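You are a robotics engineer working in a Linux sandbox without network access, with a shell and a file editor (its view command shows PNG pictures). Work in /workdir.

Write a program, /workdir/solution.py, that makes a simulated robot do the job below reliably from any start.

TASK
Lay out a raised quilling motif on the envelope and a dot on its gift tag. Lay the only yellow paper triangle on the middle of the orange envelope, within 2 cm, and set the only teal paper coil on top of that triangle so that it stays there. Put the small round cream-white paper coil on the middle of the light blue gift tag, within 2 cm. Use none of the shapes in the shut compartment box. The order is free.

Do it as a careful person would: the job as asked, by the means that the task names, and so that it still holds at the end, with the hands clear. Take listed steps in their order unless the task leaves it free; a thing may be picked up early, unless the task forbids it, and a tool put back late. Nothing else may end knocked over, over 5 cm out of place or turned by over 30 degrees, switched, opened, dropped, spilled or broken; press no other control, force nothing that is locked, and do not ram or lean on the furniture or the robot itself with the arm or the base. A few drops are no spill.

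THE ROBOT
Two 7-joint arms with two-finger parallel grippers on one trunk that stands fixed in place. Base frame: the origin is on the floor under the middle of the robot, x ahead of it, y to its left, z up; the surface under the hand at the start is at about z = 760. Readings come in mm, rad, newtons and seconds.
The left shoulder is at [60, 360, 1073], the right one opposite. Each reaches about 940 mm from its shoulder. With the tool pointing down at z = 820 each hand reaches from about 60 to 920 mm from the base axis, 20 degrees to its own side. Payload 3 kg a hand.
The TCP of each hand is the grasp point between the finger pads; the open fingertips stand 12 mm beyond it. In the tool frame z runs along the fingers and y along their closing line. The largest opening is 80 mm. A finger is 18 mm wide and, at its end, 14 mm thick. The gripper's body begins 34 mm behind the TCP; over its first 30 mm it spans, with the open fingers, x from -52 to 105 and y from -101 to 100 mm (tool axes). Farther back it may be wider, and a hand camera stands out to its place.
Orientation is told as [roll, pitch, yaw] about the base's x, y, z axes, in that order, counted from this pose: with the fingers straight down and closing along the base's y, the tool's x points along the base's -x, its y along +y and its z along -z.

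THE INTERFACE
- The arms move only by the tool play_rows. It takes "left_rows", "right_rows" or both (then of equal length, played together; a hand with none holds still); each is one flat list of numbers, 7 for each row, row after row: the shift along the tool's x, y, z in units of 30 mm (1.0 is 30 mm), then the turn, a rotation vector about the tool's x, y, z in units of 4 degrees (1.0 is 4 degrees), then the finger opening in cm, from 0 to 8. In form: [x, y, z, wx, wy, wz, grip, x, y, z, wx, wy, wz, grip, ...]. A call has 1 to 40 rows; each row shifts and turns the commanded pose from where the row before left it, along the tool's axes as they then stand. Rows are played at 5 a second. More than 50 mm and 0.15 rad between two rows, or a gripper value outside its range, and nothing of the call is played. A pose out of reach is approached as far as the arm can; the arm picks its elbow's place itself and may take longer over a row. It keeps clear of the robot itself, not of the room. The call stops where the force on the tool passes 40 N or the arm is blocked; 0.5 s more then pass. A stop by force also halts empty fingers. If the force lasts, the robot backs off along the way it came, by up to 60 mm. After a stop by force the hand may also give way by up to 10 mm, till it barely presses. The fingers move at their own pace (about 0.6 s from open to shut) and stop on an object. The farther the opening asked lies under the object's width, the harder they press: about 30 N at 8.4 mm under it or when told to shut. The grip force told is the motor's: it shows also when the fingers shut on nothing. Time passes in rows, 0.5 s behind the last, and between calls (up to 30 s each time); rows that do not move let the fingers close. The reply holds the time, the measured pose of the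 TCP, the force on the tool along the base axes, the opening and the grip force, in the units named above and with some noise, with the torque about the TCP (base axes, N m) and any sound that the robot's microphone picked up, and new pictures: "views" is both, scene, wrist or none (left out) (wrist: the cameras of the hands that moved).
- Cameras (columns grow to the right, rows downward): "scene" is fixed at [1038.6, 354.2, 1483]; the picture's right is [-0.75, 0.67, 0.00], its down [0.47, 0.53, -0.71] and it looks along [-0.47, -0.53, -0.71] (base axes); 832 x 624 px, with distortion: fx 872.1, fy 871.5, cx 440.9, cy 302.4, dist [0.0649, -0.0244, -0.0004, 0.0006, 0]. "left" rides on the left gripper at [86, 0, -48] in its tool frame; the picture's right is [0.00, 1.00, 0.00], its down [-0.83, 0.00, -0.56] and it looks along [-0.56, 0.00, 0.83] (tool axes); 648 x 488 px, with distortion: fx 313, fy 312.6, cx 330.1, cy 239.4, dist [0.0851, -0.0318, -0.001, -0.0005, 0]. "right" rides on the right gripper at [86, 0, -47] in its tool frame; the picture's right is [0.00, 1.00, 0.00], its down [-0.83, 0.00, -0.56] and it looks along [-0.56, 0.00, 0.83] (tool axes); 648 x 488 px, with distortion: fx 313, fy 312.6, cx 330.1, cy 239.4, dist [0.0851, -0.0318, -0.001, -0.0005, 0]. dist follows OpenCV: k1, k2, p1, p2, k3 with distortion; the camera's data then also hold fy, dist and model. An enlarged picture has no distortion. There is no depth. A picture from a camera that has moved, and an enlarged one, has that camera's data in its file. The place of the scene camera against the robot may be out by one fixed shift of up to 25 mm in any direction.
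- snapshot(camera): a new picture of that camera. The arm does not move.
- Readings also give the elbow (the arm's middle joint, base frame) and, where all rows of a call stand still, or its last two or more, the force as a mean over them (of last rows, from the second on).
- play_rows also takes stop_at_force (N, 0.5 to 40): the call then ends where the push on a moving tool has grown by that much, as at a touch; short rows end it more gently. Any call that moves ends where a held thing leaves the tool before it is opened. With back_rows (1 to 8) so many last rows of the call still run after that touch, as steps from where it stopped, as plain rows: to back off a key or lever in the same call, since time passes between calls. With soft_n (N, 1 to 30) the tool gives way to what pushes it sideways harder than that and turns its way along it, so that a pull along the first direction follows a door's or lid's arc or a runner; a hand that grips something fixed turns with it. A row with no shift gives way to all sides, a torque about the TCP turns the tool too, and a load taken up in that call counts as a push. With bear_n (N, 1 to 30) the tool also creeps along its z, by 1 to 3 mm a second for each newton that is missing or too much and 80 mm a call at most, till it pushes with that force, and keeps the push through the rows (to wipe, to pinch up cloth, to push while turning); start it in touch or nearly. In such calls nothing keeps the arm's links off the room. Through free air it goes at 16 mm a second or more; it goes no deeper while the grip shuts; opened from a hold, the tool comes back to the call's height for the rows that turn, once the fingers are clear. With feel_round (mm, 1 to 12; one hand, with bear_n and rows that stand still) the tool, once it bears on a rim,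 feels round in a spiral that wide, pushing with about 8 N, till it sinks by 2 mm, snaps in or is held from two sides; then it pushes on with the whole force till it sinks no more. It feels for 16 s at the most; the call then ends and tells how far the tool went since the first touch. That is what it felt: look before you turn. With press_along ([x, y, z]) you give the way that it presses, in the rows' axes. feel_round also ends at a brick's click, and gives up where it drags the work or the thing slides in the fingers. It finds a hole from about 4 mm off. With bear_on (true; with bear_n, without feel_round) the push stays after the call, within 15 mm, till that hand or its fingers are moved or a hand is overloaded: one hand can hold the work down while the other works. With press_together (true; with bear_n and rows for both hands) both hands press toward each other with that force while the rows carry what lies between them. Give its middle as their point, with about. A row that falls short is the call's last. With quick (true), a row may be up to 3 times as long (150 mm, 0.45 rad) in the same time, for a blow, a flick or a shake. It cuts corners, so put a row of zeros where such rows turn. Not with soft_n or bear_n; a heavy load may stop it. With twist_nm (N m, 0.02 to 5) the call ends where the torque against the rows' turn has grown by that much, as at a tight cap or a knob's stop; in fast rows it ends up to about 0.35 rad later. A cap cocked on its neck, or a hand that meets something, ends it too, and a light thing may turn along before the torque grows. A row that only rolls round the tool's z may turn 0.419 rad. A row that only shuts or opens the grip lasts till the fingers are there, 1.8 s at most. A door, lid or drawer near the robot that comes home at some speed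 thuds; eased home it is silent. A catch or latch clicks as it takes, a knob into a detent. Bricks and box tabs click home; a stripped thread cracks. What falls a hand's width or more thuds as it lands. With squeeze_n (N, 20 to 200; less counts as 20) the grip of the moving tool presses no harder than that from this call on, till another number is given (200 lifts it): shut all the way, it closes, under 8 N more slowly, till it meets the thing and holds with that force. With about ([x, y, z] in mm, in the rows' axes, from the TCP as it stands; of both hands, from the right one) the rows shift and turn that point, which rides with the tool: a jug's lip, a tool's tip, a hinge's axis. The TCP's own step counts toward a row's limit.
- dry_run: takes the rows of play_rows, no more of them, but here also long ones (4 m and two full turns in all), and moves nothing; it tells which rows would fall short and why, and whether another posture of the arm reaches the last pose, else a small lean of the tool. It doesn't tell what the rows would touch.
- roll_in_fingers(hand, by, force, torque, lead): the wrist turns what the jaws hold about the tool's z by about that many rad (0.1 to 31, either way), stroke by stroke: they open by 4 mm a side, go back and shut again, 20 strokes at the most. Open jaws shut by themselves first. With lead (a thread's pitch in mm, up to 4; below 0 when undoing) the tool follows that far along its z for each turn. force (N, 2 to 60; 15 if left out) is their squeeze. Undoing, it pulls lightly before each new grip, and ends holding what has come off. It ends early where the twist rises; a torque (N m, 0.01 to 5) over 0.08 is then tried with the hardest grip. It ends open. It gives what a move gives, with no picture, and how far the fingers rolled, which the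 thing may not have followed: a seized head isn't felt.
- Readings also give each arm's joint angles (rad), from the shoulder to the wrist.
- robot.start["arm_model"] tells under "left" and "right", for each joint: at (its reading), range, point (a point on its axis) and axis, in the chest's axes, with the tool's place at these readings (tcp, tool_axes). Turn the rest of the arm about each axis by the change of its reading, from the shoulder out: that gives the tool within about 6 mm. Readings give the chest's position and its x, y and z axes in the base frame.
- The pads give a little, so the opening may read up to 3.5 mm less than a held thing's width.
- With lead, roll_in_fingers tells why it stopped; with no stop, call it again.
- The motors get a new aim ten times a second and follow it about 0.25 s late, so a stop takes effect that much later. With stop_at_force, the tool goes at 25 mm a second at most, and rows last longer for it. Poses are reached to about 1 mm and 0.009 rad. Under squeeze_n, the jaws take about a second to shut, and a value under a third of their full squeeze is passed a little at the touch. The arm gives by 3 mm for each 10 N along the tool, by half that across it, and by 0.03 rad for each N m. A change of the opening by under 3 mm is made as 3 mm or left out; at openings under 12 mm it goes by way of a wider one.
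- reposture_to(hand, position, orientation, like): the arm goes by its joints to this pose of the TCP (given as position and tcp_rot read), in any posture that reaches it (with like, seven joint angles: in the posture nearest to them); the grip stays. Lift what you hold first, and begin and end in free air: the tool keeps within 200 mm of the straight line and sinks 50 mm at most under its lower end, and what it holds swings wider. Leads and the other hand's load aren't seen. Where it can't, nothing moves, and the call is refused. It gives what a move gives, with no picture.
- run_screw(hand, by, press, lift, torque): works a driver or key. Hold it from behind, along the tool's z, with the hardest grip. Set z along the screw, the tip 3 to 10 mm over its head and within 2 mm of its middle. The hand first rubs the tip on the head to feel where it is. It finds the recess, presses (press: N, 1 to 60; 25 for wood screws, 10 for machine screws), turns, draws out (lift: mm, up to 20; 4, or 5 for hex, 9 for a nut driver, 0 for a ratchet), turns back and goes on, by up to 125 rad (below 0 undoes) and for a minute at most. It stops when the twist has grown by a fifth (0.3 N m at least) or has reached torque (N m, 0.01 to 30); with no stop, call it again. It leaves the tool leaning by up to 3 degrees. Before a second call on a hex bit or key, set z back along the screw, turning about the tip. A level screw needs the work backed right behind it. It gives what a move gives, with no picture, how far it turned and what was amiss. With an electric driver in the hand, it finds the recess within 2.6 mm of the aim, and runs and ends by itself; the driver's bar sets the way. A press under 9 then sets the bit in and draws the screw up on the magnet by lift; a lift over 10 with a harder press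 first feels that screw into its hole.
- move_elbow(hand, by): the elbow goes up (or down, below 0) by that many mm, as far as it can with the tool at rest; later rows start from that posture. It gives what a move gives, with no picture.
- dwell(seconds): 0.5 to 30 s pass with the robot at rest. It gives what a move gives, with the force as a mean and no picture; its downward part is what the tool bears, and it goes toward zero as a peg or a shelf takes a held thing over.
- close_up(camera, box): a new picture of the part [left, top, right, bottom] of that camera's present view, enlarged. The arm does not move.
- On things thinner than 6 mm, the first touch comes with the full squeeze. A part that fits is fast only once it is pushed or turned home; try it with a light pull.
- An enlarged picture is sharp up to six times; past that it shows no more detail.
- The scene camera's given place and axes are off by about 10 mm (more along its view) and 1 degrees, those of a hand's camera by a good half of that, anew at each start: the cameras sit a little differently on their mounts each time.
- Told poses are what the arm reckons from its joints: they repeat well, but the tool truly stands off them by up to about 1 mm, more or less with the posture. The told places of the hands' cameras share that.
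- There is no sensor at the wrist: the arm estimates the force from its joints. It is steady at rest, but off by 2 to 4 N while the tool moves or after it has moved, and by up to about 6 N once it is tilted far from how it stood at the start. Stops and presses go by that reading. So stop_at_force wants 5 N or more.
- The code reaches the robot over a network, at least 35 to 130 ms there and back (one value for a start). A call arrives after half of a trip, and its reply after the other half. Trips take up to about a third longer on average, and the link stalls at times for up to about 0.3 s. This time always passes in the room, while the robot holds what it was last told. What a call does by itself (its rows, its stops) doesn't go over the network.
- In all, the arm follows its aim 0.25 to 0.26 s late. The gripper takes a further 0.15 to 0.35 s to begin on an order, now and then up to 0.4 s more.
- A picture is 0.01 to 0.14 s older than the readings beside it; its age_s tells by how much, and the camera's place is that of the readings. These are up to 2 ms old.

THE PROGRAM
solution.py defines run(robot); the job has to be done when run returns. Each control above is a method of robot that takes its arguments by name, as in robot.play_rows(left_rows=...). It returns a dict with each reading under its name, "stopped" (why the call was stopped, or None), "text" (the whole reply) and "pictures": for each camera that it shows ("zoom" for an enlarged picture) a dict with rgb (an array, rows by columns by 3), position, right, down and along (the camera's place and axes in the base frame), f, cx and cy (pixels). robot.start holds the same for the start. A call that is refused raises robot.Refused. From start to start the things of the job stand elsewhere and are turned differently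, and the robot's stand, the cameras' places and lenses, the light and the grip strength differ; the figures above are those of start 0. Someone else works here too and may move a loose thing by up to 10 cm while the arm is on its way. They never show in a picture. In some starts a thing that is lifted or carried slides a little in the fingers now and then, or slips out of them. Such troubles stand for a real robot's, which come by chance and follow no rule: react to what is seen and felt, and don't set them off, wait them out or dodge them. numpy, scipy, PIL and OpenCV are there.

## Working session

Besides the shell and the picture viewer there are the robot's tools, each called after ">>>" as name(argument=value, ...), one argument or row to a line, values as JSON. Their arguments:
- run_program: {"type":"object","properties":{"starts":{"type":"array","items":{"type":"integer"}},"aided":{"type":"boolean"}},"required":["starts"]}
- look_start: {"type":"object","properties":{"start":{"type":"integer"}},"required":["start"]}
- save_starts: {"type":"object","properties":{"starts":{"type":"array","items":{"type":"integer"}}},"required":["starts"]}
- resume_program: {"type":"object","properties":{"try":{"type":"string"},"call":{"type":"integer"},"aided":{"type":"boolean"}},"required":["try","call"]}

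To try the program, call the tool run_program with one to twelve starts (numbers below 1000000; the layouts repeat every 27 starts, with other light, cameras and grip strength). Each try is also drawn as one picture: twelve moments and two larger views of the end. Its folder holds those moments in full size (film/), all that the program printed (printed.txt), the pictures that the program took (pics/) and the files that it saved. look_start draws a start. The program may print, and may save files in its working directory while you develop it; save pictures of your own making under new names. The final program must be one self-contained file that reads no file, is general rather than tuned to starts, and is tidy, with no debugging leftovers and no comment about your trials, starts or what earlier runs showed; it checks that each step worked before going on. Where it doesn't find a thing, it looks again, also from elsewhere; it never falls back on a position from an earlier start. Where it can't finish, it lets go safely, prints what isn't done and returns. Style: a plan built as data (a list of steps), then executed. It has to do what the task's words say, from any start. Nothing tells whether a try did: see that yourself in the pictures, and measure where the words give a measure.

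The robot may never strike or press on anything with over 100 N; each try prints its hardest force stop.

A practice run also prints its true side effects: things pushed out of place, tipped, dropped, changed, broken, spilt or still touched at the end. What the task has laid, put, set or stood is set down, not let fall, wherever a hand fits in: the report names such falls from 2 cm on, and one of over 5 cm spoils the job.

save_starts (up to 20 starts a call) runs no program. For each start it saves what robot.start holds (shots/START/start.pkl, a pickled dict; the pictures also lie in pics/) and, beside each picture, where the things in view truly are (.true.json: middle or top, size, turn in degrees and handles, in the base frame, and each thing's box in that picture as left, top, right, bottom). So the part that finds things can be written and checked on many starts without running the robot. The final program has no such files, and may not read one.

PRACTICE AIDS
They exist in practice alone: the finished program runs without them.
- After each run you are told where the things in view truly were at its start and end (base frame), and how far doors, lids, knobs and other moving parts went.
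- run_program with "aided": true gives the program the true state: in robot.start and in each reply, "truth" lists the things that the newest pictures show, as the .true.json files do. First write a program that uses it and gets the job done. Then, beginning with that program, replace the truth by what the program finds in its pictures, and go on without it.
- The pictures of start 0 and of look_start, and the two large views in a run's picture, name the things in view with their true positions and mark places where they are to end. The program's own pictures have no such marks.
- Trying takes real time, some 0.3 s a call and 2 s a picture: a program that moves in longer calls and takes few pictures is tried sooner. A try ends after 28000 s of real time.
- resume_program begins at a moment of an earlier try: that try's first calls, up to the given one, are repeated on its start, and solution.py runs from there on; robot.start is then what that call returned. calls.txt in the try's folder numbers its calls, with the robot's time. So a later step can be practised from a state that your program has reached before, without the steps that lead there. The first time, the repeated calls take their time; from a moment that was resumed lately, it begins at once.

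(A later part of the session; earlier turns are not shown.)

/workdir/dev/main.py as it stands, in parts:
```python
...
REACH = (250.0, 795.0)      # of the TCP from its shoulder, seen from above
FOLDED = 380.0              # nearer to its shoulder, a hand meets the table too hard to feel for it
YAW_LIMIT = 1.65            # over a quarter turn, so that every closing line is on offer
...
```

>>> run_program(
  starts=[223,250,277],
  aided=true,
)

```text
start 223: the program ran to its end; ended at 1156 s after 440 calls; force stops 0; side effects: none; picture: runs/044_start223/film.png
truly, at the start (base frame, mm): quilled triangle middle [644.0, 175.0, 762.0], turned -169.0 degrees; gift envelope middle [750.0, 0.0, 760.0], turned -91.0 degrees; quilled coil middle [673.0, 201.0, 762.0], turned -8.0 degrees; quilled coil middle [389.0, -226.0, 762.0], turned 155.0 degrees; gift tag middle [704.0, -160.0, 760.0], turned 178.0 degrees; craft glue bottle middle [678.0, -65.0, 772.0], turned -20.0 degrees; craft glue tip cap middle [720.0, -300.0, 767.0], turned -90.0 degrees; quilled triangle middle [721.0, 143.0, 762.0], turned -90.0 degrees; craft glue nozzle middle [693.0, -22.0, 772.0], turned -20.0 degrees; orange envelope flap middle [749.0, -84.0, 760.0], turned to -0.0 degrees (shut 0.0, open 178.0); orange envelope end middle [749.0, -74.0, 761.0], turned to -0.6 degrees (shut 0.0, open 70.0); tweezer leg middle [714.0, 394.0, 765.0], turned to -0.0 degrees (shut 0.0, open 6.0); orange envelope end middle [751.0, 74.0, 760.0], turned to 0.1 degrees (shut 0.0, open 70.0); craft tweezers middle [720.0, 394.0, 765.0], turned -78.0 degrees; gift tag middle [790.0, -400.0, 760.0], turned -82.0 degrees; quilled triangle middle [824.0, 45.0, 762.0], turned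 -90.0 degrees
truly, at the end (base frame, mm): quilled triangle middle [644.0, 175.0, 762.0], turned -169.0 degrees; gift envelope middle [750.0, 0.0, 760.0], turned -91.0 degrees; quilled coil middle [673.0, 201.0, 762.0], turned -8.0 degrees; quilled coil middle [389.0, -226.0, 762.0], turned 155.0 degrees; gift tag middle [704.0, -160.0, 760.0], turned 178.0 degrees; tweezer leg middle [714.0, 394.0, 765.0], turned to -0.0 degrees (shut 0.0, open 6.0); craft tweezers middle [720.0, 394.0, 765.0], turned -78.0 degrees; green envelope end middle [696.0, -579.0, 760.0], turned to 0.1 degrees (shut 0.0, open 70.0); craft glue tip cap middle [720.0, -300.0, 767.0], turned -90.0 degrees; felt pen middle [726.0, 612.0, 765.0], turned -16.0 degrees; gift tag middle [790.0, -400.0, 760.0], turned -82.0 degrees; gift envelope middle [770.0, -575.0, 760.0], turned 3.0 degrees; pen cap middle [778.0, 597.0, 765.0], turned -16.0 degrees
truly, parts that move: orange envelope flap turns from 0 (shut) to 178 (open) degrees: -0 at the start, -0 to -0 on the way, -0 at the end; orange envelope end turns from 0 (shut) to 70 (open) degrees: -0.6 at the start, -0.6 to -0.6 on the way, -0.6 at the end; tweezer leg turns from 0 (shut) to 6 (open) degrees: -0 at the start, -0 to -0 on the way, -0 at the end; orange envelope end turns from 0 (shut) to 70 (open) degrees: 0.1 at the start, 0.1 to 0.1 on the way, 0.1 at the end; orange envelope end turns from 0 (shut) to 70 (open) degrees: -0.6 at the start, -0.6 to 0.1 on the way, -0.6 at the end; green envelope end turns from 0 (shut) to 70 (open) degrees: 0.1 at the start, 0.1 to 0.1 on the way, 0.1 at the end; compartment box lid turns from 0 (shut) to 115 (open) degrees: -0 at the start, -0 to -0 on the way, -0 at the end
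('right', (470, -40), 520) hard 0 z 772.4..772.8 free [774.3, 773.1, 773.7, 774.2]
('right', (550, -260), 500) hard 0 z 772.5..772.9 free [773.7, 773.7, 773.3, 774.0]
('right', (580, -250), 532) hard 0 z 772.5..772.8 free [773.8, 773.1, 773.7, 773.2]
('right', (460, 60), 580) hard 0 z 772.5..772.8 free [773.1, 773.0, 772.7, 773.6]
('right', (620, -200), 582) hard 0 z 772.5..772.8 free [774.2, 774.3, 773.7, 774.3]
('left', (480, 60), 516) hard 0 z 772.6..773.2 free [773.9, 773.2, 773.7, 773.9]
('left', (600, 300), 543) hard 0 z 772.8..773.0 free [774.3, 773.1, 773.8, 773.6]
('left', (450, -60), 573) hard 0 z 772.7..773.0 free [773.6, 773.1, 773.3, 773.6]
('left', (480, -280), 766) hard 0 z 773.0..773.3 free [773.4, 773.0, 773.9, 773.9]

start 250: the program ran to its end; ended at 1142 s after 441 calls; force stops 0; side effects: none; picture: runs/044_start250/film.png
truly, at the start (base frame, mm): quilled triangle middle [644.0, 175.0, 762.0], turned -169.0 degrees; gift envelope middle [750.0, 0.0, 760.0], turned -91.0 degrees; quilled coil middle [673.0, 201.0, 762.0], turned -8.0 degrees; quilled coil middle [389.0, -226.0, 762.0], turned 155.0 degrees; gift tag middle [704.0, -160.0, 760.0], turned 178.0 degrees; quilled triangle middle [721.0, 143.0, 762.0], turned -90.0 degrees; tweezer leg middle [714.0, 394.0, 765.0], turned to -0.0 degrees (shut 0.0, open 6.0); craft tweezers middle [720.0, 394.0, 765.0], turned -78.0 degrees; orange envelope end middle [751.0, 74.0, 760.0], turned to 0.1 degrees (shut 0.0, open 70.0); craft glue tip cap middle [720.0, -300.0, 767.0], turned -90.0 degrees; craft glue nozzle middle [693.0, -22.0, 772.0], turned -20.0 degrees; quilled triangle middle [848.0, 365.0, 766.0], turned -90.0 degrees; quilled triangle middle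 [824.0, 45.0, 762.0], turned -90.0 degrees; craft glue bottle middle [678.0, -65.0, 772.0], turned -20.0 degrees; quilled triangle middle [803.0, 16.0, 762.0], turned -90.0 degrees; quilled triangle middle [853.0, 434.0, 766.0], turned -90.0 degrees
truly, at the end (base frame, mm): quilled triangle middle [644.0, 175.0, 762.0], turned -169.0 degrees; gift envelope middle [750.0, 0.0, 760.0], turned -91.0 degrees; quilled coil middle [673.0, 201.0, 762.0], turned -8.0 degrees; quilled coil middle [389.0, -226.0, 762.0], turned 155.0 degrees; gift tag middle [704.0, -160.0, 760.0], turned 178.0 degrees; tweezer leg middle [714.0, 394.0, 765.0], turned to -0.0 degrees (shut 0.0, open 6.0); craft tweezers middle [720.0, 394.0, 765.0], turned -78.0 degrees; green envelope end middle [696.0, -579.0, 760.0], turned to 0.1 degrees (shut 0.0, open 70.0); craft glue tip cap middle [720.0, -300.0, 767.0], turned -90.0 degrees; felt pen middle [726.0, 612.0, 765.0], turned -16.0 degrees; gift envelope middle [770.0, -575.0, 760.0], turned 3.0 degrees; gift tag middle [790.0, -400.0, 760.0], turned -82.0 degrees; pen cap middle [778.0, 597.0, 765.0], turned -16.0 degrees
truly, parts that move: tweezer leg turns from 0 (shut) to 6 (open) degrees: -0 at the start, -0 to -0 on the way, -0 at the end; orange envelope end turns from 0 (shut) to 70 (open) degrees: 0.1 at the start, -0.6 to 0.1 on the way, -0.6 at the end; orange envelope flap turns from 0 (shut) to 178 (open) degrees: -0 at the start, -0 to -0 on the way, -0 at the end; green envelope end turns from 0 (shut) to 70 (open) degrees: 0.1 at the start, 0.1 to 0.1 on the way, 0.1 at the end; orange envelope end turns from 0 (shut) to 70 (open) degrees: -0.6 at the start, -0.6 to -0.6 on the way, -0.6 at the end; orange envelope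 end turns from 0 (shut) to 70 (open) degrees: 0.1 at the start, 0.1 to 0.1 on the way, 0.1 at the end; compartment box lid turns from 0 (shut) to 115 (open) degrees: -0 at the start, -0 to -0 on the way, -0 at the end
('right', (470, -40), 520) hard 0 z 772.2..772.5 free [774.3, 773.6, 773.5, 773.9]
('right', (550, -260), 500) hard 0 z 772.2..772.4 free [774.1, 773.9, 772.8, 774.1]
('right', (580, -250), 532) hard 0 z 772.2..772.4 free [773.3, 773.6, 773.8, 772.9]
('right', (460, 60), 580) hard 0 z 772.2..772.3 free [773.5, 773.6, 773.6, 773.9]
('right', (620, -200), 582) hard 0 z 772.2..772.5 free [773.7, 773.4, 773.9, 773.1]
('left', (480, 60), 516) hard 0 z 772.5..772.8 free [773.9, 773.8, 773.6, 774.1]
('left', (600, 300), 543) hard 0 z 772.5..773.0 free [773.6, 772.9, 773.7, 773.4]
('left', (450, -60), 573) hard 0 z 772.6..772.8 free [773.5, 773.0, 773.4, 773.9]
('left', (480, -280), 766) hard 0 z 772.6..773.1 free [773.3, 773.4, 773.3, 773.4]

start 277: the program ran to its end; ended at 1168 s after 441 calls; force stops 1, the hardest at 40 N; side effects: none; picture: runs/044_start277/film.png
truly, at the start (base frame, mm): quilled triangle middle [644.0, 175.0, 762.0], turned -169.0 degrees; gift envelope middle [750.0, 0.0, 760.0], turned -91.0 degrees; quilled coil middle [673.0, 201.0, 762.0], turned -8.0 degrees; quilled coil middle [389.0, -226.0, 762.0], turned 155.0 degrees; gift tag middle [704.0, -160.0, 760.0], turned 178.0 degrees; craft glue tip cap middle [720.0, -300.0, 767.0], turned -90.0 degrees; quilled triangle middle [721.0, 143.0, 762.0], turned -90.0 degrees; gift tag middle [790.0, -400.0, 760.0], turned -82.0 degrees; craft glue bottle middle [678.0, -65.0, 772.0], turned -20.0 degrees; orange envelope flap middle [749.0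, -84.0, 760.0], turned to -0.0 degrees (shut 0.0, open 178.0); orange envelope end middle [751.0, 74.0, 760.0], turned to 0.1 degrees (shut 0.0, open 70.0); craft glue nozzle middle [693.0, -22.0, 772.0], turned -20.0 degrees; orange envelope end middle [749.0, -74.0, 761.0], turned to -0.6 degrees (shut 0.0, open 70.0); tweezer leg middle [714.0, 394.0, 765.0], turned to -0.0 degrees (shut 0.0, open 6.0); craft tweezers middle [720.0, 394.0, 765.0], turned -78.0 degrees; green envelope end middle [696.0, -579.0, 760.0], turned to 0.1 degrees (shut 0.0, open 70.0)
truly, at the end (base frame, mm): quilled triangle middle [644.0, 175.0, 762.0], turned -169.0 degrees; gift envelope middle [750.0, 0.0, 760.0], turned -91.0 degrees; quilled coil middle [673.0, 201.0, 762.0], turned -8.0 degrees; quilled coil middle [389.0, -226.0, 762.0], turned 155.0 degrees; gift tag middle [704.0, -160.0, 760.0], turned 178.0 degrees; tweezer leg middle [714.0, 394.0, 765.0], turned to -0.0 degrees (shut 0.0, open 6.0); craft tweezers middle [720.0, 394.0, 765.0], turned -78.0 degrees; green envelope end middle [696.0, -579.0, 760.0], turned to 0.1 degrees (shut 0.0, open 70.0); craft glue tip cap middle [720.0, -300.0, 767.0], turned -90.0 degrees; gift tag middle [790.0, -400.0, 760.0], turned -82.0 degrees; gift envelope middle [770.0, -575.0, 760.0], turned 3.0 degrees; pen cap middle [778.0, 597.0, 765.0], turned -16.0 degrees; quilled triangle middle [825.0, 431.0, 766.0], turned -90.0 degrees; quilled triangle middle [825.0, 394.0, 766.0], turned -90.0 degrees; quilled triangle middle [824.0, 367.0, 766.0], turned -90.0 degrees
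truly, parts that move: orange envelope flap turns from 0 (shut) to 178 (open) degrees: -0 at the start, -0 to -0 on the way, -0 at the end; orange envelope end turns from 0 (shut) to 70 (open) degrees: 0.1 at the start, 0.1 to 0.1 on the way, 0.1 at the end; orange envelope end turns from 0 (shut) to 70 (open) degrees: -0.6 at the start, -0.6 to -0.6 on the way, -0.6 at the end; tweezer leg turns from 0 (shut) to 6 (open) degrees: -0 at the start, -0 to -0 on the way, -0 at the end; green envelope end turns from 0 (shut) to 70 (open) degrees: 0.1 at the start, 0.1 to 0.1 on the way, 0.1 at the end; orange envelope end turns from 0 (shut) to 70 (open) degrees: -0.6 at the start, -0.6 to 0.1 on the way, -0.6 at the end; compartment box lid turns from 0 (shut) to 115 (open) degrees: -0 at the start, -0 to -0 on the way, -0 at the end
('right', (470, -40), 520) hard 0 z 772.3..772.5 free [773.8, 773.3, 773.4, 773.4]
('right', (550, -260), 500) hard 0 z 772.3..772.5 free [774.0, 773.2, 773.3, 773.3]
('right', (580, -250), 532) hard 0 z 772.3..772.6 free [774.2, 772.9, 773.4, 773.9]
('right', (460, 60), 580) hard 0 z 772.3..772.6 free [773.1, 773.0, 773.6, 773.3]
('right', (620, -200), 582) hard 0 z 772.2..772.6 free [773.4, 772.8, 773.5, 773.8]
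('left', (480, 60), 516) hard 0 z 772.1..772.5 free [774.1, 773.6, 773.5, 774.1]
('left', (600, 300), 543) hard 1 z 772.1..772.5 free [773.9, 773.2, 772.8, 773.1]
('left', (450, -60), 573) hard 0 z 772.1..772.5 free [773.9, 773.8, 773.7, 772.8]
('left', (480, -280), 766) hard 0 z 772.0..772.4 free [773.8, 774.3, 774.1, 773.4]
```

```bash
cd /workdir && sed -i 's/^FOLDED = 380.0 /FOLDED = 500.0 /' dev/main.py && diff dev/good_038.py dev/main.py; cp dev/main.py solution.py && python3 -c "import solution"
```

```text
31c31
< FOLDED = 380.0              # nearer to its shoulder, a hand meets the table too hard to feel for it
---
> FOLDED = 500.0              # nearer to its shoulder, a hand meets the table too hard to feel for it
```

>>> run_program(
  starts=[301,302,303,304,305,306,307,308,309,310,311,312],
)

```text
start 301: the program ran to its end; ended at 263 s after 148 calls; force stops 0; side effects: none; picture: runs/045_start301/film.png
truly, at the start (base frame, mm): quilled triangle middle [468.0, 66.0, 762.0], turned -90.0 degrees; gift envelope middle [650.0, 0.0, 760.0], turned -91.0 degrees; quilled coil middle [524.0, 25.0, 762.0], turned -76.0 degrees; quilled coil middle [333.0, -215.0, 762.0], turned -172.0 degrees; gift tag middle [565.0, -302.0, 760.0], turned -93.0 degrees; craft glue nozzle middle [593.0, -22.0, 772.0], turned -20.0 degrees; craft glue tip cap middle [620.0, -300.0, 767.0], turned -90.0 degrees; craft glue bottle middle [578.0, -65.0, 772.0], turned -20.0 degrees; quilled triangle middle [621.0, 143.0, 762.0], turned -90.0 degrees; orange envelope end middle [651.0, 74.0, 760.0], turned to 0.1 degrees (shut 0.0, open 70.0); gift tag middle [690.0, -400.0, 760.0], turned -82.0 degrees; orange envelope end middle [649.0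, -74.0, 761.0], turned to -0.6 degrees (shut 0.0, open 70.0); quilled triangle middle [703.0, 16.0, 762.0], turned -90.0 degrees; orange envelope flap middle [649.0, -84.0, 760.0], turned to -0.0 degrees (shut 0.0, open 178.0); quilled triangle middle [723.0, 46.0, 762.0], turned -90.0 degrees; green envelope end middle [596.0, -579.0, 760.0], turned to 0.1 degrees (shut 0.0, open 70.0)
truly, at the end (base frame, mm): quilled triangle middle [652.0, -1.0, 764.0], turned -22.0 degrees; gift envelope middle [650.0, 0.0, 760.0], turned -91.0 degrees; quilled coil middle [650.0, 0.0, 769.0], turned -76.0 degrees; quilled coil middle [565.0, -302.0, 763.0], turned -173.0 degrees; gift tag middle [565.0, -302.0, 760.0], turned -93.0 degrees; craft tweezers middle [620.0, 394.0, 765.0], turned -78.0 degrees; tweezer leg middle [614.0, 394.0, 765.0], turned to -0.0 degrees (shut 0.0, open 6.0); green envelope end middle [596.0, -579.0, 760.0], turned to 0.1 degrees (shut 0.0, open 70.0); craft glue tip cap middle [620.0, -300.0, 767.0], turned -90.0 degrees; felt pen middle [626.0, 613.0, 765.0], turned -16.0 degrees; gift tag middle [690.0, -400.0, 760.0], turned -82.0 degrees; gift envelope middle [670.0, -575.0, 760.0], turned 3.0 degrees; pen cap middle [678.0, 598.0, 765.0], turned -16.0 degrees; quilled triangle middle [752.0, 456.0, 766.0], turned -90.0 degrees; compartment box lid middle [768.0, 445.0, 783.0], turned to -0.0 degrees (shut 0.0, open 115.0); quilled triangle middle [753.0, 524.0, 766.0], turned -90.0 degrees
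truly, parts that move: orange envelope end turns from 0 (shut) to 70 (open) degrees: 0.1 at the start, 0 to 0.1 on the way, 0.1 at the end; orange envelope end turns from 0 (shut) to 70 (open) degrees: -0.6 at the start, -1.1 to -0.5 on the way, -0.6 at the end; orange envelope flap turns from 0 (shut) to 178 (open) degrees: -0 at the start, -0 to -0 on the way, -0 at the end; green envelope end turns from 0 (shut) to 70 (open) degrees: 0.1 at the start, 0.1 to 0.1 on the way, 0.1 at the end; green envelope end turns from 0 (shut) to 70 (open) degrees: 0.1 at the start, 0.1 to 0.1 on the way, 0.1 at the end; tweezer leg turns from 0 (shut) to 6 (open) degrees: -0 at the start, -0 to -0 on the way, -0 at the end; orange envelope end turns from 0 (shut) to 70 (open) degrees: 0.1 at the start, -0.6 to 0.1 on the way, -0.6 at the end; green envelope end turns from 0 (shut) to 70 (open) degrees: -0.6 at the start, -0.6 to -0.6 on the way, -0.6 at the end
Done: the motif is on the envelope and the dot is on the tag.

start 302: the program ran to its end; ended at 221 s after 127 calls; force stops 0; side effects: none; picture: runs/045_start302/film.png
truly, at the start (base frame, mm): quilled triangle middle [384.0, 43.0, 762.0], turned -19.0 degrees; gift envelope middle [650.0, -50.0, 760.0], turned -91.0 degrees; quilled coil middle [487.0, -31.0, 762.0], turned 50.0 degrees; quilled coil middle [425.0, -171.0, 762.0], turned 102.0 degrees; gift tag middle [737.0, -293.0, 760.0], turned 45.0 degrees; quilled triangle middle [621.0, 93.0, 762.0], turned -90.0 degrees; craft glue tip cap middle [620.0, -350.0, 767.0], turned -90.0 degrees; craft glue nozzle middle [593.0, -72.0, 772.0], turned -20.0 degrees; orange envelope end middle [651.0, 24.0, 760.0], turned to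 0.1 degrees (shut 0.0, open 70.0); craft glue bottle middle [578.0, -115.0, 772.0], turned -20.0 degrees; gift tag middle [690.0, -450.0, 760.0], turned -82.0 degrees; quilled triangle middle [703.0, -34.0, 762.0], turned -90.0 degrees; green envelope end middle [596.0, -629.0, 760.0], turned to 0.1 degrees (shut 0.0, open 70.0); quilled triangle middle [723.0, -5.0, 762.0], turned -90.0 degrees; orange envelope end middle [649.0, -124.0, 761.0], turned to -0.6 degrees (shut 0.0, open 70.0); orange envelope flap middle [649.0, -134.0, 760.0], turned to -0.0 degrees (shut 0.0, open 178.0)
truly, at the end (base frame, mm): quilled triangle middle [651.0, -52.0, 764.0], turned -20.0 degrees; gift envelope middle [650.0, -50.0, 760.0], turned -91.0 degrees; quilled coil middle [650.0, -51.0, 769.0], turned 50.0 degrees; quilled coil middle [736.0, -294.0, 763.0], turned 112.0 degrees; gift tag middle [737.0, -293.0, 760.0], turned 45.0 degrees; craft tweezers middle [620.0, 344.0, 765.0], turned -78.0 degrees; craft glue tip cap middle [620.0, -350.0, 767.0], turned -90.0 degrees; tweezer leg middle [614.0, 344.0, 765.0], turned to -0.0 degrees (shut 0.0, open 6.0); green envelope end middle [596.0, -629.0, 760.0], turned to 0.1 degrees (shut 0.0, open 70.0); gift tag middle [690.0, -450.0, 760.0], turned -82.0 degrees; quilled triangle middle [724.0, 471.0, 766.0], turned -90.0 degrees; quilled triangle middle [725.0, 446.0, 766.0], turned -90.0 degrees; quilled triangle middle [728.0, 408.0, 766.0], turned -90.0 degrees; quilled triangle middle [725.0, 381.0, 766.0], turned -90.0 degrees; gift envelope middle [670.0, -625.0, 760.0], turned 3.0 degrees; quilled triangle middle [725.0, 344.0, 766.0], turned -90.0 degrees
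truly, parts that move: orange envelope end turns from 0 (shut) to 70 (open) degrees: 0.1 at the start, 0 to 0.1 on the way, 0.1 at the end; green envelope end turns from 0 (shut) to 70 (open) degrees: 0.1 at the start, 0.1 to 0.1 on the way, 0.1 at the end; orange envelope end turns from 0 (shut) to 70 (open) degrees: -0.6 at the start, -1.1 to -0.5 on the way, -0.6 at the end; orange envelope flap turns from 0 (shut) to 178 (open) degrees: -0 at the start, -0 to -0 on the way, -0 at the end; green envelope end turns from 0 (shut) to 70 (open) degrees: 0.1 at the start, 0.1 to 0.1 on the way, 0.1 at the end; tweezer leg turns from 0 (shut) to 6 (open) degrees: -0 at the start, -0 to -0 on the way, -0 at the end; orange envelope end turns from 0 (shut) to 70 (open) degrees: 0.1 at the start, -0.6 to 0.1 on the way, -0.6 at the end; green envelope end turns from 0 (shut) to 70 (open) degrees: -0.6 at the start, -0.6 to -0.6 on the way, -0.6 at the end
Done: the motif is on the envelope and the dot is on the tag.

start 303: the program ran to its end; ended at 348 s after 207 calls; force stops 0; side effects: none; picture: runs/045_start303/film.png
truly, at the start (base frame, mm): quilled triangle middle [554.0, 99.0, 762.0], turned 148.0 degrees; gift envelope middle [700.0, -50.0, 760.0], turned -91.0 degrees; quilled coil middle [583.0, 192.0, 762.0], turned 88.0 degrees; quilled coil middle [468.0, -193.0, 762.0], turned -111.0 degrees; gift tag middle [624.0, -239.0, 760.0], turned 42.0 degrees; quilled triangle middle [671.0, 93.0, 762.0], turned -90.0 degrees; tweezer leg middle [664.0, 344.0, 765.0], turned to -0.0 degrees (shut 0.0, open 6.0); craft glue bottle middle [628.0, -115.0, 772.0], turned -20.0 degrees; craft tweezers middle [670.0, 344.0, 765.0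], turned -78.0 degrees; quilled triangle middle [774.0, 317.0, 766.0], turned -90.0 degrees; craft glue nozzle middle [643.0, -72.0, 772.0], turned -20.0 degrees; quilled triangle middle [775.0, 344.0, 766.0], turned -90.0 degrees; quilled triangle middle [798.0, 315.0, 766.0], turned -90.0 degrees; craft glue tip cap middle [670.0, -350.0, 767.0], turned -90.0 degrees; orange envelope end middle [701.0, 24.0, 760.0], turned to 0.1 degrees (shut 0.0, open 70.0); orange envelope end middle [699.0, -124.0, 761.0], turned to -0.6 degrees (shut 0.0, open 70.0)
truly, at the end (base frame, mm): quilled triangle middle [698.0, -51.0, 764.0], turned 156.0 degrees; gift envelope middle [700.0, -50.0, 760.0], turned -91.0 degrees; quilled coil middle [699.0, -52.0, 769.0], turned 87.0 degrees; quilled coil middle [624.0, -239.0, 763.0], turned -112.0 degrees; gift tag middle [624.0, -239.0, 760.0], turned 42.0 degrees; craft tweezers middle [670.0, 344.0, 765.0], turned -78.0 degrees; tweezer leg middle [664.0, 344.0, 765.0], turned to -0.0 degrees (shut 0.0, open 6.0); craft glue tip cap middle [670.0, -350.0, 767.0], turned -90.0 degrees; green envelope end middle [646.0, -629.0, 760.0], turned to 0.1 degrees (shut 0.0, open 70.0); gift tag middle [740.0, -450.0, 760.0], turned -82.0 degrees; gift envelope middle [720.0, -625.0, 760.0], turned 3.0 degrees; compartment box lid middle [818.0, 395.0, 783.0], turned to -0.0 degrees (shut 0.0, open 115.0); craft glue bottle middle [628.0, -115.0, 772.0], turned -20.0 degrees; compartment box middle [822.0, 395.0, 772.0], turned -90.0 degrees
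truly, parts that move: tweezer leg turns from 0 (shut) to 6 (open) degrees: -0 at the start, -0 to -0 on the way, -0 at the end; orange envelope end turns from 0 (shut) to 70 (open) degrees: 0.1 at the start, 0 to 0.1 on the way, 0.1 at the end; orange envelope end turns from 0 (shut) to 70 (open) degrees: -0.6 at the start, -1.2 to -0.5 on the way, -0.6 at the end; orange envelope end turns from 0 (shut) to 70 (open) degrees: 0.1 at the start, -0.6 to 0.1 on the way, 0.1 at the end; green envelope end turns from 0 (shut) to 70 (open) degrees: 0.1 at the start, 0.1 to 0.1 on the way, 0.1 at the end; compartment box lid turns from 0 (shut) to 115 (open) degrees: -0 at the start, -0 to -0 on the way, -0 at the end; orange envelope flap turns from 0 (shut) to 178 (open) degrees: -0 at the start, -0 to -0 on the way, -0 at the end; orange envelope end turns from 0 (shut) to 70 (open) degrees: -1.1 at the start, -1.1 to -0.6 on the way, -0.6 at the end
Setback: the teal coil slipped out of the fingers.
Setback: the left hand felt nothing under it.
Checked: the teal coil lies 192 mm from the middle of the yellow triangle.
Done: the motif is on the envelope and the dot is on the tag.

start 304: the program ran to its end; ended at 260 s after 143 calls; force stops 0; side effects: none; picture: runs/045_start304/film.png
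truly, at the start (base frame, mm): quilled triangle middle [643.0, 175.0, 762.0], turned -169.0 degrees; gift envelope middle [750.0, 0.0, 760.0], turned -91.0 degrees; quilled coil middle [673.0, 201.0, 762.0], turned -8.0 degrees; quilled coil middle [389.0, -226.0, 762.0], turned 155.0 degrees; gift tag middle [704.0, -160.0, 760.0], turned 178.0 degrees; quilled triangle middle [721.0, 143.0, 762.0], turned -90.0 degrees; tweezer leg middle [714.0, 394.0, 765.0], turned to -0.0 degrees (shut 0.0, open 6.0); craft tweezers middle [720.0, 394.0, 765.0], turned -78.0 degrees; orange envelope end middle [751.0, 74.0, 760.0], turned to 0.1 degrees (shut 0.0, open 70.0); quilled triangle middle [823.0, 367.0, 766.0], turned -90.0 degrees; craft glue tip cap middle [720.0, -300.0, 767.0], turned -90.0 degrees; quilled triangle middle [825.0, 394.0, 766.0], turned -90.0 degrees; craft glue nozzle middle [693.0, -22.0, 772.0], turned -20.0 degrees; craft glue bottle middle [678.0, -65.0, 772.0], turned -20.0 degrees; quilled triangle middle [848.0, 365.0, 766.0], turned -90.0 degrees; quilled triangle middle [823.0, 46.0, 762.0], turned -90.0 degrees
truly, at the end (base frame, mm): quilled triangle middle [753.0, 0.0, 764.0], turned 158.0 degrees; gift envelope middle [751.0, 0.0, 760.0], turned -91.0 degrees; quilled coil middle [754.0, -1.0, 769.0], turned -9.0 degrees; quilled coil middle [704.0, -160.0, 763.0], turned 158.0 degrees; gift tag middle [703.0, -160.0, 760.0], turned 178.0 degrees; tweezer leg middle [714.0, 394.0, 765.0], turned to -0.0 degrees (shut 0.0, open 6.0); craft tweezers middle [720.0, 394.0, 765.0], turned -78.0 degrees; green envelope end middle [696.0, -579.0, 760.0], turned to 0.1 degrees (shut 0.0, open 70.0); craft glue tip cap middle [720.0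, -300.0, 767.0], turned -90.0 degrees; gift envelope middle [770.0, -575.0, 760.0], turned 3.0 degrees; gift tag middle [790.0, -400.0, 760.0], turned -82.0 degrees
truly, parts that move: tweezer leg turns from 0 (shut) to 6 (open) degrees: -0 at the start, -0 to -0 on the way, -0 at the end; orange envelope end turns from 0 (shut) to 70 (open) degrees: 0.1 at the start, -0.6 to 0.1 on the way, 0.1 at the end; green envelope end turns from 0 (shut) to 70 (open) degrees: 0.1 at the start, 0.1 to 0.1 on the way, 0.1 at the end; orange envelope end turns from 0 (shut) to 70 (open) degrees: -0.6 at the start, -0.6 to -0.6 on the way, -0.6 at the end; orange envelope end turns from 0 (shut) to 70 (open) degrees: 0.1 at the start, 0 to 0.1 on the way, 0.1 at the end; orange envelope flap turns from 0 (shut) to 178 (open) degrees: -0 at the start, -0 to -0 on the way, -0 at the end; orange envelope end turns from 0 (shut) to 70 (open) degrees: -1.1 at the start, -1.1 to -0.6 on the way, -0.6 at the end
Done: the motif is on the envelope and the dot is on the tag.

start 305: the program ran to its end; ended at 257 s after 142 calls; force stops 0; side effects: none; picture: runs/045_start305/film.png
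truly, at the start (base frame, mm): quilled triangle middle [591.0, 129.0, 762.0], turned -43.0 degrees; gift envelope middle [700.0, 0.0, 760.0], turned -91.0 degrees; quilled coil middle [561.0, 276.0, 762.0], turned 33.0 degrees; quilled coil middle [394.0, -180.0, 762.0], turned -64.0 degrees; gift tag middle [800.0, -210.0, 760.0], turned -153.0 degrees; tweezer leg middle [664.0, 394.0, 765.0], turned to -0.0 degrees (shut 0.0, open 6.0); craft tweezers middle [670.0, 394.0, 765.0], turned -78.0 degrees; quilled triangle middle [671.0, 143.0, 762.0], turned -90.0 degrees; craft glue tip cap middle [670.0, -300.0, 767.0], turned -90.0 degrees; quilled triangle middle [773.0, 367.0, 766.0], turned -90.0 degrees; quilled triangle middle [798.0, 365.0, 766.0], turned -90.0 degrees; orange envelope end middle [701.0, 74.0, 760.0], turned to 0.1 degrees (shut 0.0, open 70.0); quilled triangle middle [803.0, 434.0, 766.0], turned -90.0 degrees; craft glue bottle middle [628.0, -65.0, 772.0], turned -20.0 degrees; compartment box lid middle [818.0, 445.0, 783.0], turned to -0.0 degrees (shut 0.0, open 115.0); quilled triangle middle [802.0, 456.0, 766.0], turned -90.0 degrees
truly, at the end (base frame, mm): quilled triangle middle [701.0, -2.0, 764.0], turned -23.0 degrees; gift envelope middle [700.0, 0.0, 760.0], turned -91.0 degrees; quilled coil middle [699.0, -2.0, 769.0], turned 33.0 degrees; quilled coil middle [800.0, -211.0, 763.0], turned -64.0 degrees; gift tag middle [800.0, -210.0, 760.0], turned -153.0 degrees; tweezer leg middle [664.0, 394.0, 765.0], turned to -0.0 degrees (shut 0.0, open 6.0); craft tweezers middle [670.0, 394.0, 765.0], turned -78.0 degrees; green envelope end middle [646.0, -579.0, 760.0], turned to 0.1 degrees (shut 0.0, open 70.0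); craft glue tip cap middle [670.0, -300.0, 767.0], turned -90.0 degrees; gift tag middle [740.0, -400.0, 760.0], turned -82.0 degrees; gift envelope middle [720.0, -575.0, 760.0], turned 3.0 degrees; quilled triangle middle [802.0, 456.0, 766.0], turned -90.0 degrees; compartment box lid middle [818.0, 445.0, 783.0], turned to -0.0 degrees (shut 0.0, open 115.0); quilled triangle middle [803.0, 524.0, 766.0], turned -90.0 degrees; green envelope end middle [794.0, -571.0, 761.0], turned to -0.6 degrees (shut 0.0, open 70.0); compartment box middle [822.0, 445.0, 772.0], turned -90.0 degrees
truly, parts that move: tweezer leg turns from 0 (shut) to 6 (open) degrees: -0 at the start, -0 to -0 on the way, -0 at the end; orange envelope end turns from 0 (shut) to 70 (open) degrees: 0.1 at the start, -0.6 to 0.1 on the way, -0.6 at the end; compartment box lid turns from 0 (shut) to 115 (open) degrees: -0 at the start, -0 to -0 on the way, -0 at the end; green envelope end turns from 0 (shut) to 70 (open) degrees: 0.1 at the start, 0.1 to 0.1 on the way, 0.1 at the end; green envelope end turns from 0 (shut) to 70 (open) degrees: 0.1 at the start, 0.1 to 0.1 on the way, 0.1 at the end; green envelope end turns from 0 (shut) to 70 (open) degrees: -0.6 at the start, -0.6 to -0.6 on the way, -0.6 at the end; orange envelope flap turns from 0 (shut) to 178 (open) degrees: -0 at the start, -0 to -0 on the way, -0 at the end; orange envelope end turns from 0 (shut) to 70 (open) degrees: -0.6 at the start, -1.1 to -0.5 on the way, -0.6 at the end
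Done: the motif is on the envelope and the dot is on the tag.

start 306: the program ran to its end; ended at 244 s after 144 calls; force stops 0; side effects: none; picture: runs/045_start306/film.png
truly, at the start (base frame, mm): quilled triangle middle [458.0, 145.0, 762.0], turned 79.0 degrees; gift envelope middle [700.0, 50.0, 760.0], turned -91.0 degrees; quilled coil middle [552.0, 67.0, 762.0], turned 148.0 degrees; quilled coil middle [520.0, -50.0, 762.0], turned -90.0 degrees; gift tag middle [693.0, -140.0, 760.0], turned -164.0 degrees; craft glue tip cap middle [670.0, -250.0, 767.0], turned -90.0 degrees; craft glue bottle middle [628.0, -15.0, 772.0], turned -20.0 degrees; quilled triangle middle [671.0, 193.0, 762.0], turned -90.0 degrees; orange envelope flap middle [699.0, -34.0, 760.0], turned to -0.0 degrees (shut 0.0, open 178.0); craft glue nozzle middle [643.0, 28.0, 772.0], turned -20.0 degrees; orange envelope end middle [699.0, -24.0, 761.0], turned to -0.6 degrees (shut 0.0, open 70.0); tweezer leg middle [664.0, 444.0, 765.0], turned to -0.0 degrees (shut 0.0, open 6.0); craft tweezers middle [670.0, 444.0, 765.0], turned -78.0 degrees; orange envelope end middle [701.0, 124.0, 760.0], turned to 0.1 degrees (shut 0.0, open 70.0); quilled triangle middle [773.0, 417.0, 766.0], turned -90.0 degrees; quilled triangle middle [798.0, 415.0, 766.0], turned -90.0 degrees
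truly, at the end (base frame, mm): quilled triangle middle [698.0, 51.0, 764.0], turned 157.0 degrees; gift envelope middle [700.0, 50.0, 760.0], turned -91.0 degrees; quilled coil middle [700.0, 50.0, 769.0], turned 147.0 degrees; quilled coil middle [692.0, -140.0, 763.0], turned -40.0 degrees; gift tag middle [693.0, -140.0, 760.0], turned -164.0 degrees; green envelope end middle [646.0, -529.0, 760.0], turned to 0.1 degrees (shut 0.0, open 70.0); gift envelope middle [720.0, -525.0, 760.0], turned 3.0 degrees; craft glue tip cap middle [670.0, -250.0, 767.0], turned -90.0 degrees; gift tag middle [740.0, -350.0, 760.0], turned -82.0 degrees; quilled triangle middle [671.0, 193.0, 762.0], turned -90.0 degrees; green envelope end middle [794.0, -521.0, 761.0], turned to -0.6 degrees (shut 0.0, open 70.0)
truly, parts that move: orange envelope flap turns from 0 (shut) to 178 (open) degrees: -0 at the start, -0 to -0 on the way, -0 at the end; orange envelope end turns from 0 (shut) to 70 (open) degrees: -0.6 at the start, -1.1 to -0.5 on the way, -0.6 at the end; tweezer leg turns from 0 (shut) to 6 (open) degrees: -0 at the start, -0 to -0 on the way, -0 at the end; orange envelope end turns from 0 (shut) to 70 (open) degrees: 0.1 at the start, 0 to 0.1 on the way, 0.1 at the end; orange envelope end turns from 0 (shut) to 70 (open) degrees: 0.1 at the start, -0.6 to 0.1 on the way, -0.6 at the end; green envelope end turns from 0 (shut) to 70 (open) degrees: 0.1 at the start, 0.1 to 0.1 on the way, 0.1 at the end; green envelope end turns from 0 (shut) to 70 (open) degrees: 0.1 at the start, 0.1 to 0.1 on the way, 0.1 at the end; green envelope end turns from 0 (shut) to 70 (open) degrees: -0.6 at the start, -0.6 to -0.6 on the way, -0.6 at the end
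Done: the motif is on the envelope and the dot is on the tag.

start 307: the program ran to its end; ended at 267 s after 160 calls; force stops 0; side effects: none; picture: runs/045_start307/film.png
truly, at the start (base frame, mm): quilled triangle middle [420.0, 168.0, 762.0], turned -41.0 degrees; gift envelope middle [700.0, 50.0, 760.0], turned -91.0 degrees; quilled coil middle [542.0, 49.0, 762.0], turned 170.0 degrees; quilled coil middle [480.0, -75.0, 762.0], turned 96.0 degrees; gift tag middle [688.0, -179.0, 760.0], turned -82.0 degrees; craft glue tip cap middle [670.0, -250.0, 767.0], turned -90.0 degrees; quilled triangle middle [671.0, 193.0, 762.0], turned -90.0 degrees; orange envelope end middle [701.0, 124.0, 760.0], turned to 0.1 degrees (shut 0.0, open 70.0); gift tag middle [740.0, -350.0, 760.0], turned -82.0 degrees; quilled triangle middle [774.0, 95.0, 762.0], turned -90.0 degrees; craft glue nozzle middle [643.0, 28.0, 772.0], turned -20.0 degrees; quilled triangle middle [753.0, 66.0, 762.0], turned -90.0 degrees; quilled triangle middle [794.0, 78.0, 762.0], turned -90.0 degrees; craft glue bottle middle [628.0, -15.0, 772.0], turned -20.0 degrees; quilled triangle middle [803.0, 55.0, 762.0], turned -90.0 degrees; tweezer leg middle [664.0, 444.0, 765.0], turned to -0.0 degrees (shut 0.0, open 6.0)
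truly, at the end (base frame, mm): quilled triangle middle [701.0, 48.0, 764.0], turned -23.0 degrees; gift envelope middle [700.0, 50.0, 760.0], turned -91.0 degrees; quilled coil middle [699.0, 48.0, 769.0], turned 170.0 degrees; quilled coil middle [689.0, -180.0, 763.0], turned 96.0 degrees; gift tag middle [688.0, -179.0, 760.0], turned -82.0 degrees; tweezer leg middle [664.0, 444.0, 765.0], turned to -0.0 degrees (shut 0.0, open 6.0); green envelope end middle [646.0, -529.0, 760.0], turned to 0.1 degrees (shut 0.0, open 70.0); craft tweezers middle [670.0, 444.0, 765.0], turned -78.0 degrees; gift envelope middle [720.0, -525.0, 760.0], turned 3.0 degrees; craft glue tip cap middle [670.0, -250.0, 767.0], turned -90.0 degrees; felt pen middle [676.0, 662.0, 765.0], turned -16.0 degrees; gift tag middle [740.0, -350.0, 760.0], turned -82.0 degrees; quilled triangle middle [775.0, 444.0, 766.0], turned -90.0 degrees; quilled triangle middle [775.0, 481.0, 766.0], turned -90.0 degrees; quilled triangle middle [778.0, 508.0, 766.0], turned -90.0 degrees; quilled triangle middle [775.0, 546.0, 766.0], turned -90.0 degrees
truly, parts that move: orange envelope end turns from 0 (shut) to 70 (open) degrees: 0.1 at the start, -0.6 to 0.1 on the way, -0.6 at the end; tweezer leg turns from 0 (shut) to 6 (open) degrees: -0 at the start, -0 to -0 on the way, -0 at the end; green envelope end turns from 0 (shut) to 70 (open) degrees: 0.1 at the start, 0.1 to 0.1 on the way, 0.1 at the end; green envelope end turns from 0 (shut) to 70 (open) degrees: 0.1 at the start, 0.1 to 0.1 on the way, 0.1 at the end; green envelope end turns from 0 (shut) to 70 (open) degrees: -0.6 at the start, -0.6 to -0.6 on the way, -0.6 at the end; orange envelope end turns from 0 (shut) to 70 (open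) degrees: 0.1 at the start, 0 to 0.1 on the way, 0.1 at the end; orange envelope end turns from 0 (shut) to 70 (open) degrees: -0.6 at the start, -1.1 to -0.5 on the way, -0.6 at the end; orange envelope flap turns from 0 (shut) to 178 (open) degrees: -0 at the start, -0 to -0 on the way, -0 at the end
Setback: the yellow triangle slipped out of the fingers.
Done: the motif is on the envelope and the dot is on the tag.

start 308: the program ran to its end; ended at 237 s after 135 calls; force stops 0; side effects: none; picture: runs/045_start308/film.png
truly, at the start (base frame, mm): quilled triangle middle [619.0, 194.0, 762.0], turned 41.0 degrees; gift envelope middle [700.0, 50.0, 760.0], turned -91.0 degrees; quilled coil middle [562.0, 57.0, 762.0], turned 123.0 degrees; quilled coil middle [520.0, -50.0, 762.0], turned -90.0 degrees; gift tag middle [754.0, -252.0, 760.0], turned -35.0 degrees; craft glue tip cap middle [670.0, -250.0, 767.0], turned -90.0 degrees; quilled triangle middle [671.0, 193.0, 762.0], turned -90.0 degrees; gift tag middle [740.0, -350.0, 760.0], turned -82.0 degrees; orange envelope end middle [701.0, 124.0, 760.0], turned to 0.1 degrees (shut 0.0, open 70.0); craft glue bottle middle [628.0, -15.0, 772.0], turned -20.0 degrees; green envelope end middle [646.0, -529.0, 760.0], turned to 0.1 degrees (shut 0.0, open 70.0); tweezer leg middle [664.0, 444.0, 765.0], turned to -0.0 degrees (shut 0.0, open 6.0); quilled triangle middle [774.0, 95.0, 762.0], turned -90.0 degrees; craft glue nozzle middle [643.0, 28.0, 772.0], turned -20.0 degrees; craft tweezers middle [670.0, 444.0, 765.0], turned -78.0 degrees; quilled triangle middle [774.0, 417.0, 766.0], turned -90.0 degrees
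truly, at the end (base frame, mm): quilled triangle middle [700.0, 48.0, 764.0], turned -22.0 degrees; gift envelope middle [700.0, 50.0, 760.0], turned -91.0 degrees; quilled coil middle [698.0, 49.0, 769.0], turned 122.0 degrees; quilled coil middle [754.0, -253.0, 763.0], turned -90.0 degrees; gift tag middle [754.0, -252.0, 760.0], turned -35.0 degrees; green envelope end middle [646.0, -529.0, 760.0], turned to 0.1 degrees (shut 0.0, open 70.0); gift envelope middle [720.0, -525.0, 760.0], turned 3.0 degrees; craft glue tip cap middle [670.0, -250.0, 767.0], turned -90.0 degrees; gift tag middle [740.0, -350.0, 760.0], turned -82.0 degrees; quilled triangle middle [671.0, 193.0, 762.0], turned -90.0 degrees; green envelope end middle [794.0, -521.0, 761.0], turned to -0.6 degrees (shut 0.0, open 70.0); compartment box middle [822.0, 495.0, 772.0], turned -90.0 degrees
truly, parts that move: orange envelope end turns from 0 (shut) to 70 (open) degrees: 0.1 at the start, -0.6 to 0.1 on the way, -0.6 at the end; green envelope end turns from 0 (shut) to 70 (open) degrees: 0.1 at the start, -0.6 to 0.1 on the way, -0.6 at the end; tweezer leg turns from 0 (shut) to 6 (open) degrees: -0 at the start, -0 to -0 on the way, -0 at the end; green envelope end turns from 0 (shut) to 70 (open) degrees: 0.1 at the start, 0.1 to 0.1 on the way, 0.1 at the end; green envelope end turns from 0 (shut) to 70 (open) degrees: -0.6 at the start, -0.6 to -0.6 on the way, -0.6 at the end; orange envelope end turns from 0 (shut) to 70 (open) degrees: 0.1 at the start, 0 to 0.1 on the way, 0.1 at the end; orange envelope end turns from 0 (shut) to 70 (open) degrees: -0.6 at the start, -1.1 to -0.5 on the way, -0.6 at the end; orange envelope flap turns from 0 (shut) to 178 (open) degrees: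 -0 at the start, -0 to -0 on the way, -0 at the end
Done: the motif is on the envelope and the dot is on the tag.

start 309: the program ran to its end; ended at 3168 s after 1842 calls; force stops 0; side effects: none; picture: runs/045_start309/film.png
truly, at the start (base frame, mm): quilled triangle middle [501.0, 205.0, 762.0], turned 119.0 degrees; gift envelope middle [650.0, 50.0, 760.0], turned -91.0 degrees; quilled coil middle [497.0, 288.0, 762.0], turned -30.0 degrees; quilled coil middle [428.0, -88.0, 762.0], turned 129.0 degrees; gift tag middle [605.0, -180.0, 760.0], turned 94.0 degrees; craft glue tip cap middle [620.0, -250.0, 767.0], turned -90.0 degrees; orange envelope flap middle [649.0, -34.0, 760.0], turned to -0.0 degrees (shut 0.0, open 178.0); craft glue bottle middle [578.0, -15.0, 772.0], turned -20.0 degrees; orange envelope end middle [649.0, -24.0, 761.0], turned to -0.6 degrees (shut 0.0, open 70.0); quilled triangle middle [621.0, 193.0, 762.0], turned -90.0 degrees; gift tag middle [690.0, -350.0, 760.0], turned -82.0 degrees; craft glue nozzle middle [593.0, 28.0, 772.0], turned -20.0 degrees; quilled triangle middle [750.0, 0.0, 763.0], turned -90.0 degrees; orange envelope end middle [651.0, 124.0, 760.0], turned to 0.1 degrees (shut 0.0, open 70.0); quilled triangle middle [743.0, 26.0, 762.0], turned -90.0 degrees; quilled triangle middle [703.0, 66.0, 762.0], turned -90.0 degrees
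truly, at the end (base frame, mm): quilled triangle middle [640.0, 53.0, 764.0], turned 124.0 degrees; gift envelope middle [651.0, 50.0, 760.0], turned -91.0 degrees; quilled coil middle [656.0, 51.0, 765.0], turned -86.0 degrees; quilled coil middle [604.0, -181.0, 763.0], turned 130.0 degrees; gift tag middle [605.0, -180.0, 760.0], turned 95.0 degrees; green envelope end middle [596.0, -529.0, 760.0], turned to 0.1 degrees (shut 0.0, open 70.0); gift envelope middle [670.0, -525.0, 760.0], turned 3.0 degrees; craft glue tip cap middle [620.0, -250.0, 767.0], turned -90.0 degrees; gift tag middle [690.0, -350.0, 760.0], turned -82.0 degrees; green envelope end middle [744.0, -521.0, 761.0], turned to -0.6 degrees (shut 0.0, open 70.0); quilled triangle middle [621.0, 193.0, 762.0], turned -90.0 degrees
truly, parts that move: orange envelope flap turns from 0 (shut) to 178 (open) degrees: -0 at the start, -0 to -0 on the way, -0 at the end; orange envelope end turns from 0 (shut) to 70 (open) degrees: -0.6 at the start, -0.6 to -0.6 on the way, -0.6 at the end; orange envelope end turns from 0 (shut) to 70 (open) degrees: 0.1 at the start, 0 to 0.1 on the way, 0.1 at the end; green envelope end turns from 0 (shut) to 70 (open) degrees: 0.1 at the start, 0.1 to 0.1 on the way, 0.1 at the end; orange envelope end turns from 0 (shut) to 70 (open) degrees: 0.1 at the start, -0.6 to 0.1 on the way, 0.1 at the end; tweezer leg turns from 0 (shut) to 6 (open) degrees: -0 at the start, -0 to -0 on the way, -0 at the end; green envelope end turns from 0 (shut) to 70 (open) degrees: 0.1 at the start, 0.1 to 0.1 on the way, 0.1 at the end; green envelope end turns from 0 (shut) to 70 (open) degrees: -0.6 at the start, -0.6 to -0.6 on the way, -0.6 at the end
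iangle.
Setback: the teal coil is no longer where it was.
Checked: the teal coil lies 17 mm from the middle of the yellow triangle.
Setback: the teal coil is no longer where it was.
Checked: the teal coil lies 16 mm from the middle of the yellow triangle.
Checked: the teal coil lies 16 mm from the middle of the yellow triangle.
Setback: the teal coil is no longer where it was.
Checked: the teal coil lies 15 mm from the middle of the yellow triangle.
Setback: the teal coil is no longer where it was.
Checked: the teal coil lies 16 mm from the middle of the yellow triangle.
Setback: the teal coil is no longer where it was.
Checked: the teal coil lies 15 mm from the middle of the yellow triangle.
Setback: the teal coil is no longer where it was.
Checked: the teal coil lies 15 mm from the middle of the yellow triangle.
Setback: the teal coil is no longer where it was.
Checked: the teal coil lies 16 mm from the middle of the yellow triangle.
Setback: the teal coil is no longer where it was.
Checked: the teal coil lies 16 mm from the middle of the yellow triangle.
Setback: the teal coil is no longer where it was.
Checked: the teal coil lies 16 mm from the middle of the yellow triangle.
Setback: the teal coil is no longer where it was.
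Checked: the teal coil lies 16 mm from the middle of the yellow triangle.
Checked: the teal coil lies 15 mm from the middle of the yellow triangle.
Setback: the teal coil is no longer where it was.
Checked: the teal coil lies 16 mm from the middle of the yellow triangle.
Setback: the teal coil is no longer where it was.
Checked: the teal coil lies 16 mm from the middle of the yellow triangle.
Setback: the teal coil is no longer where it was.
Checked: the teal coil lies 16 mm from the middle of the yellow triangle.
Setback: the teal coil is no longer where it was.
Checked: the teal coil lies 16 mm from the middle of the yellow triangle.
Setback: the teal coil is no longer where it was.
Checked: the teal coil lies 15 mm from the middle of the yellow triangle.
Setback: the teal coil is no longer where it was.
Checked: the teal coil lies 16 mm from the middle of the yellow triangle.
Setback: the teal coil is no longer where it was.
Checked: the teal coil lies 16 mm from the middle of the yellow triangle.
Setback: the teal coil is no longer where it was.
Checked: the teal coil lies 16 mm from the middle of the yellow triangle.
Not done: teal coil on the yellow triangle, as the teal coil lies 16 mm from the middle of the yellow triangle.

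start 310: the program ran to its end; ended at 339 s after 192 calls; force stops 0; side effects: none; picture: runs/045_start310/film.png
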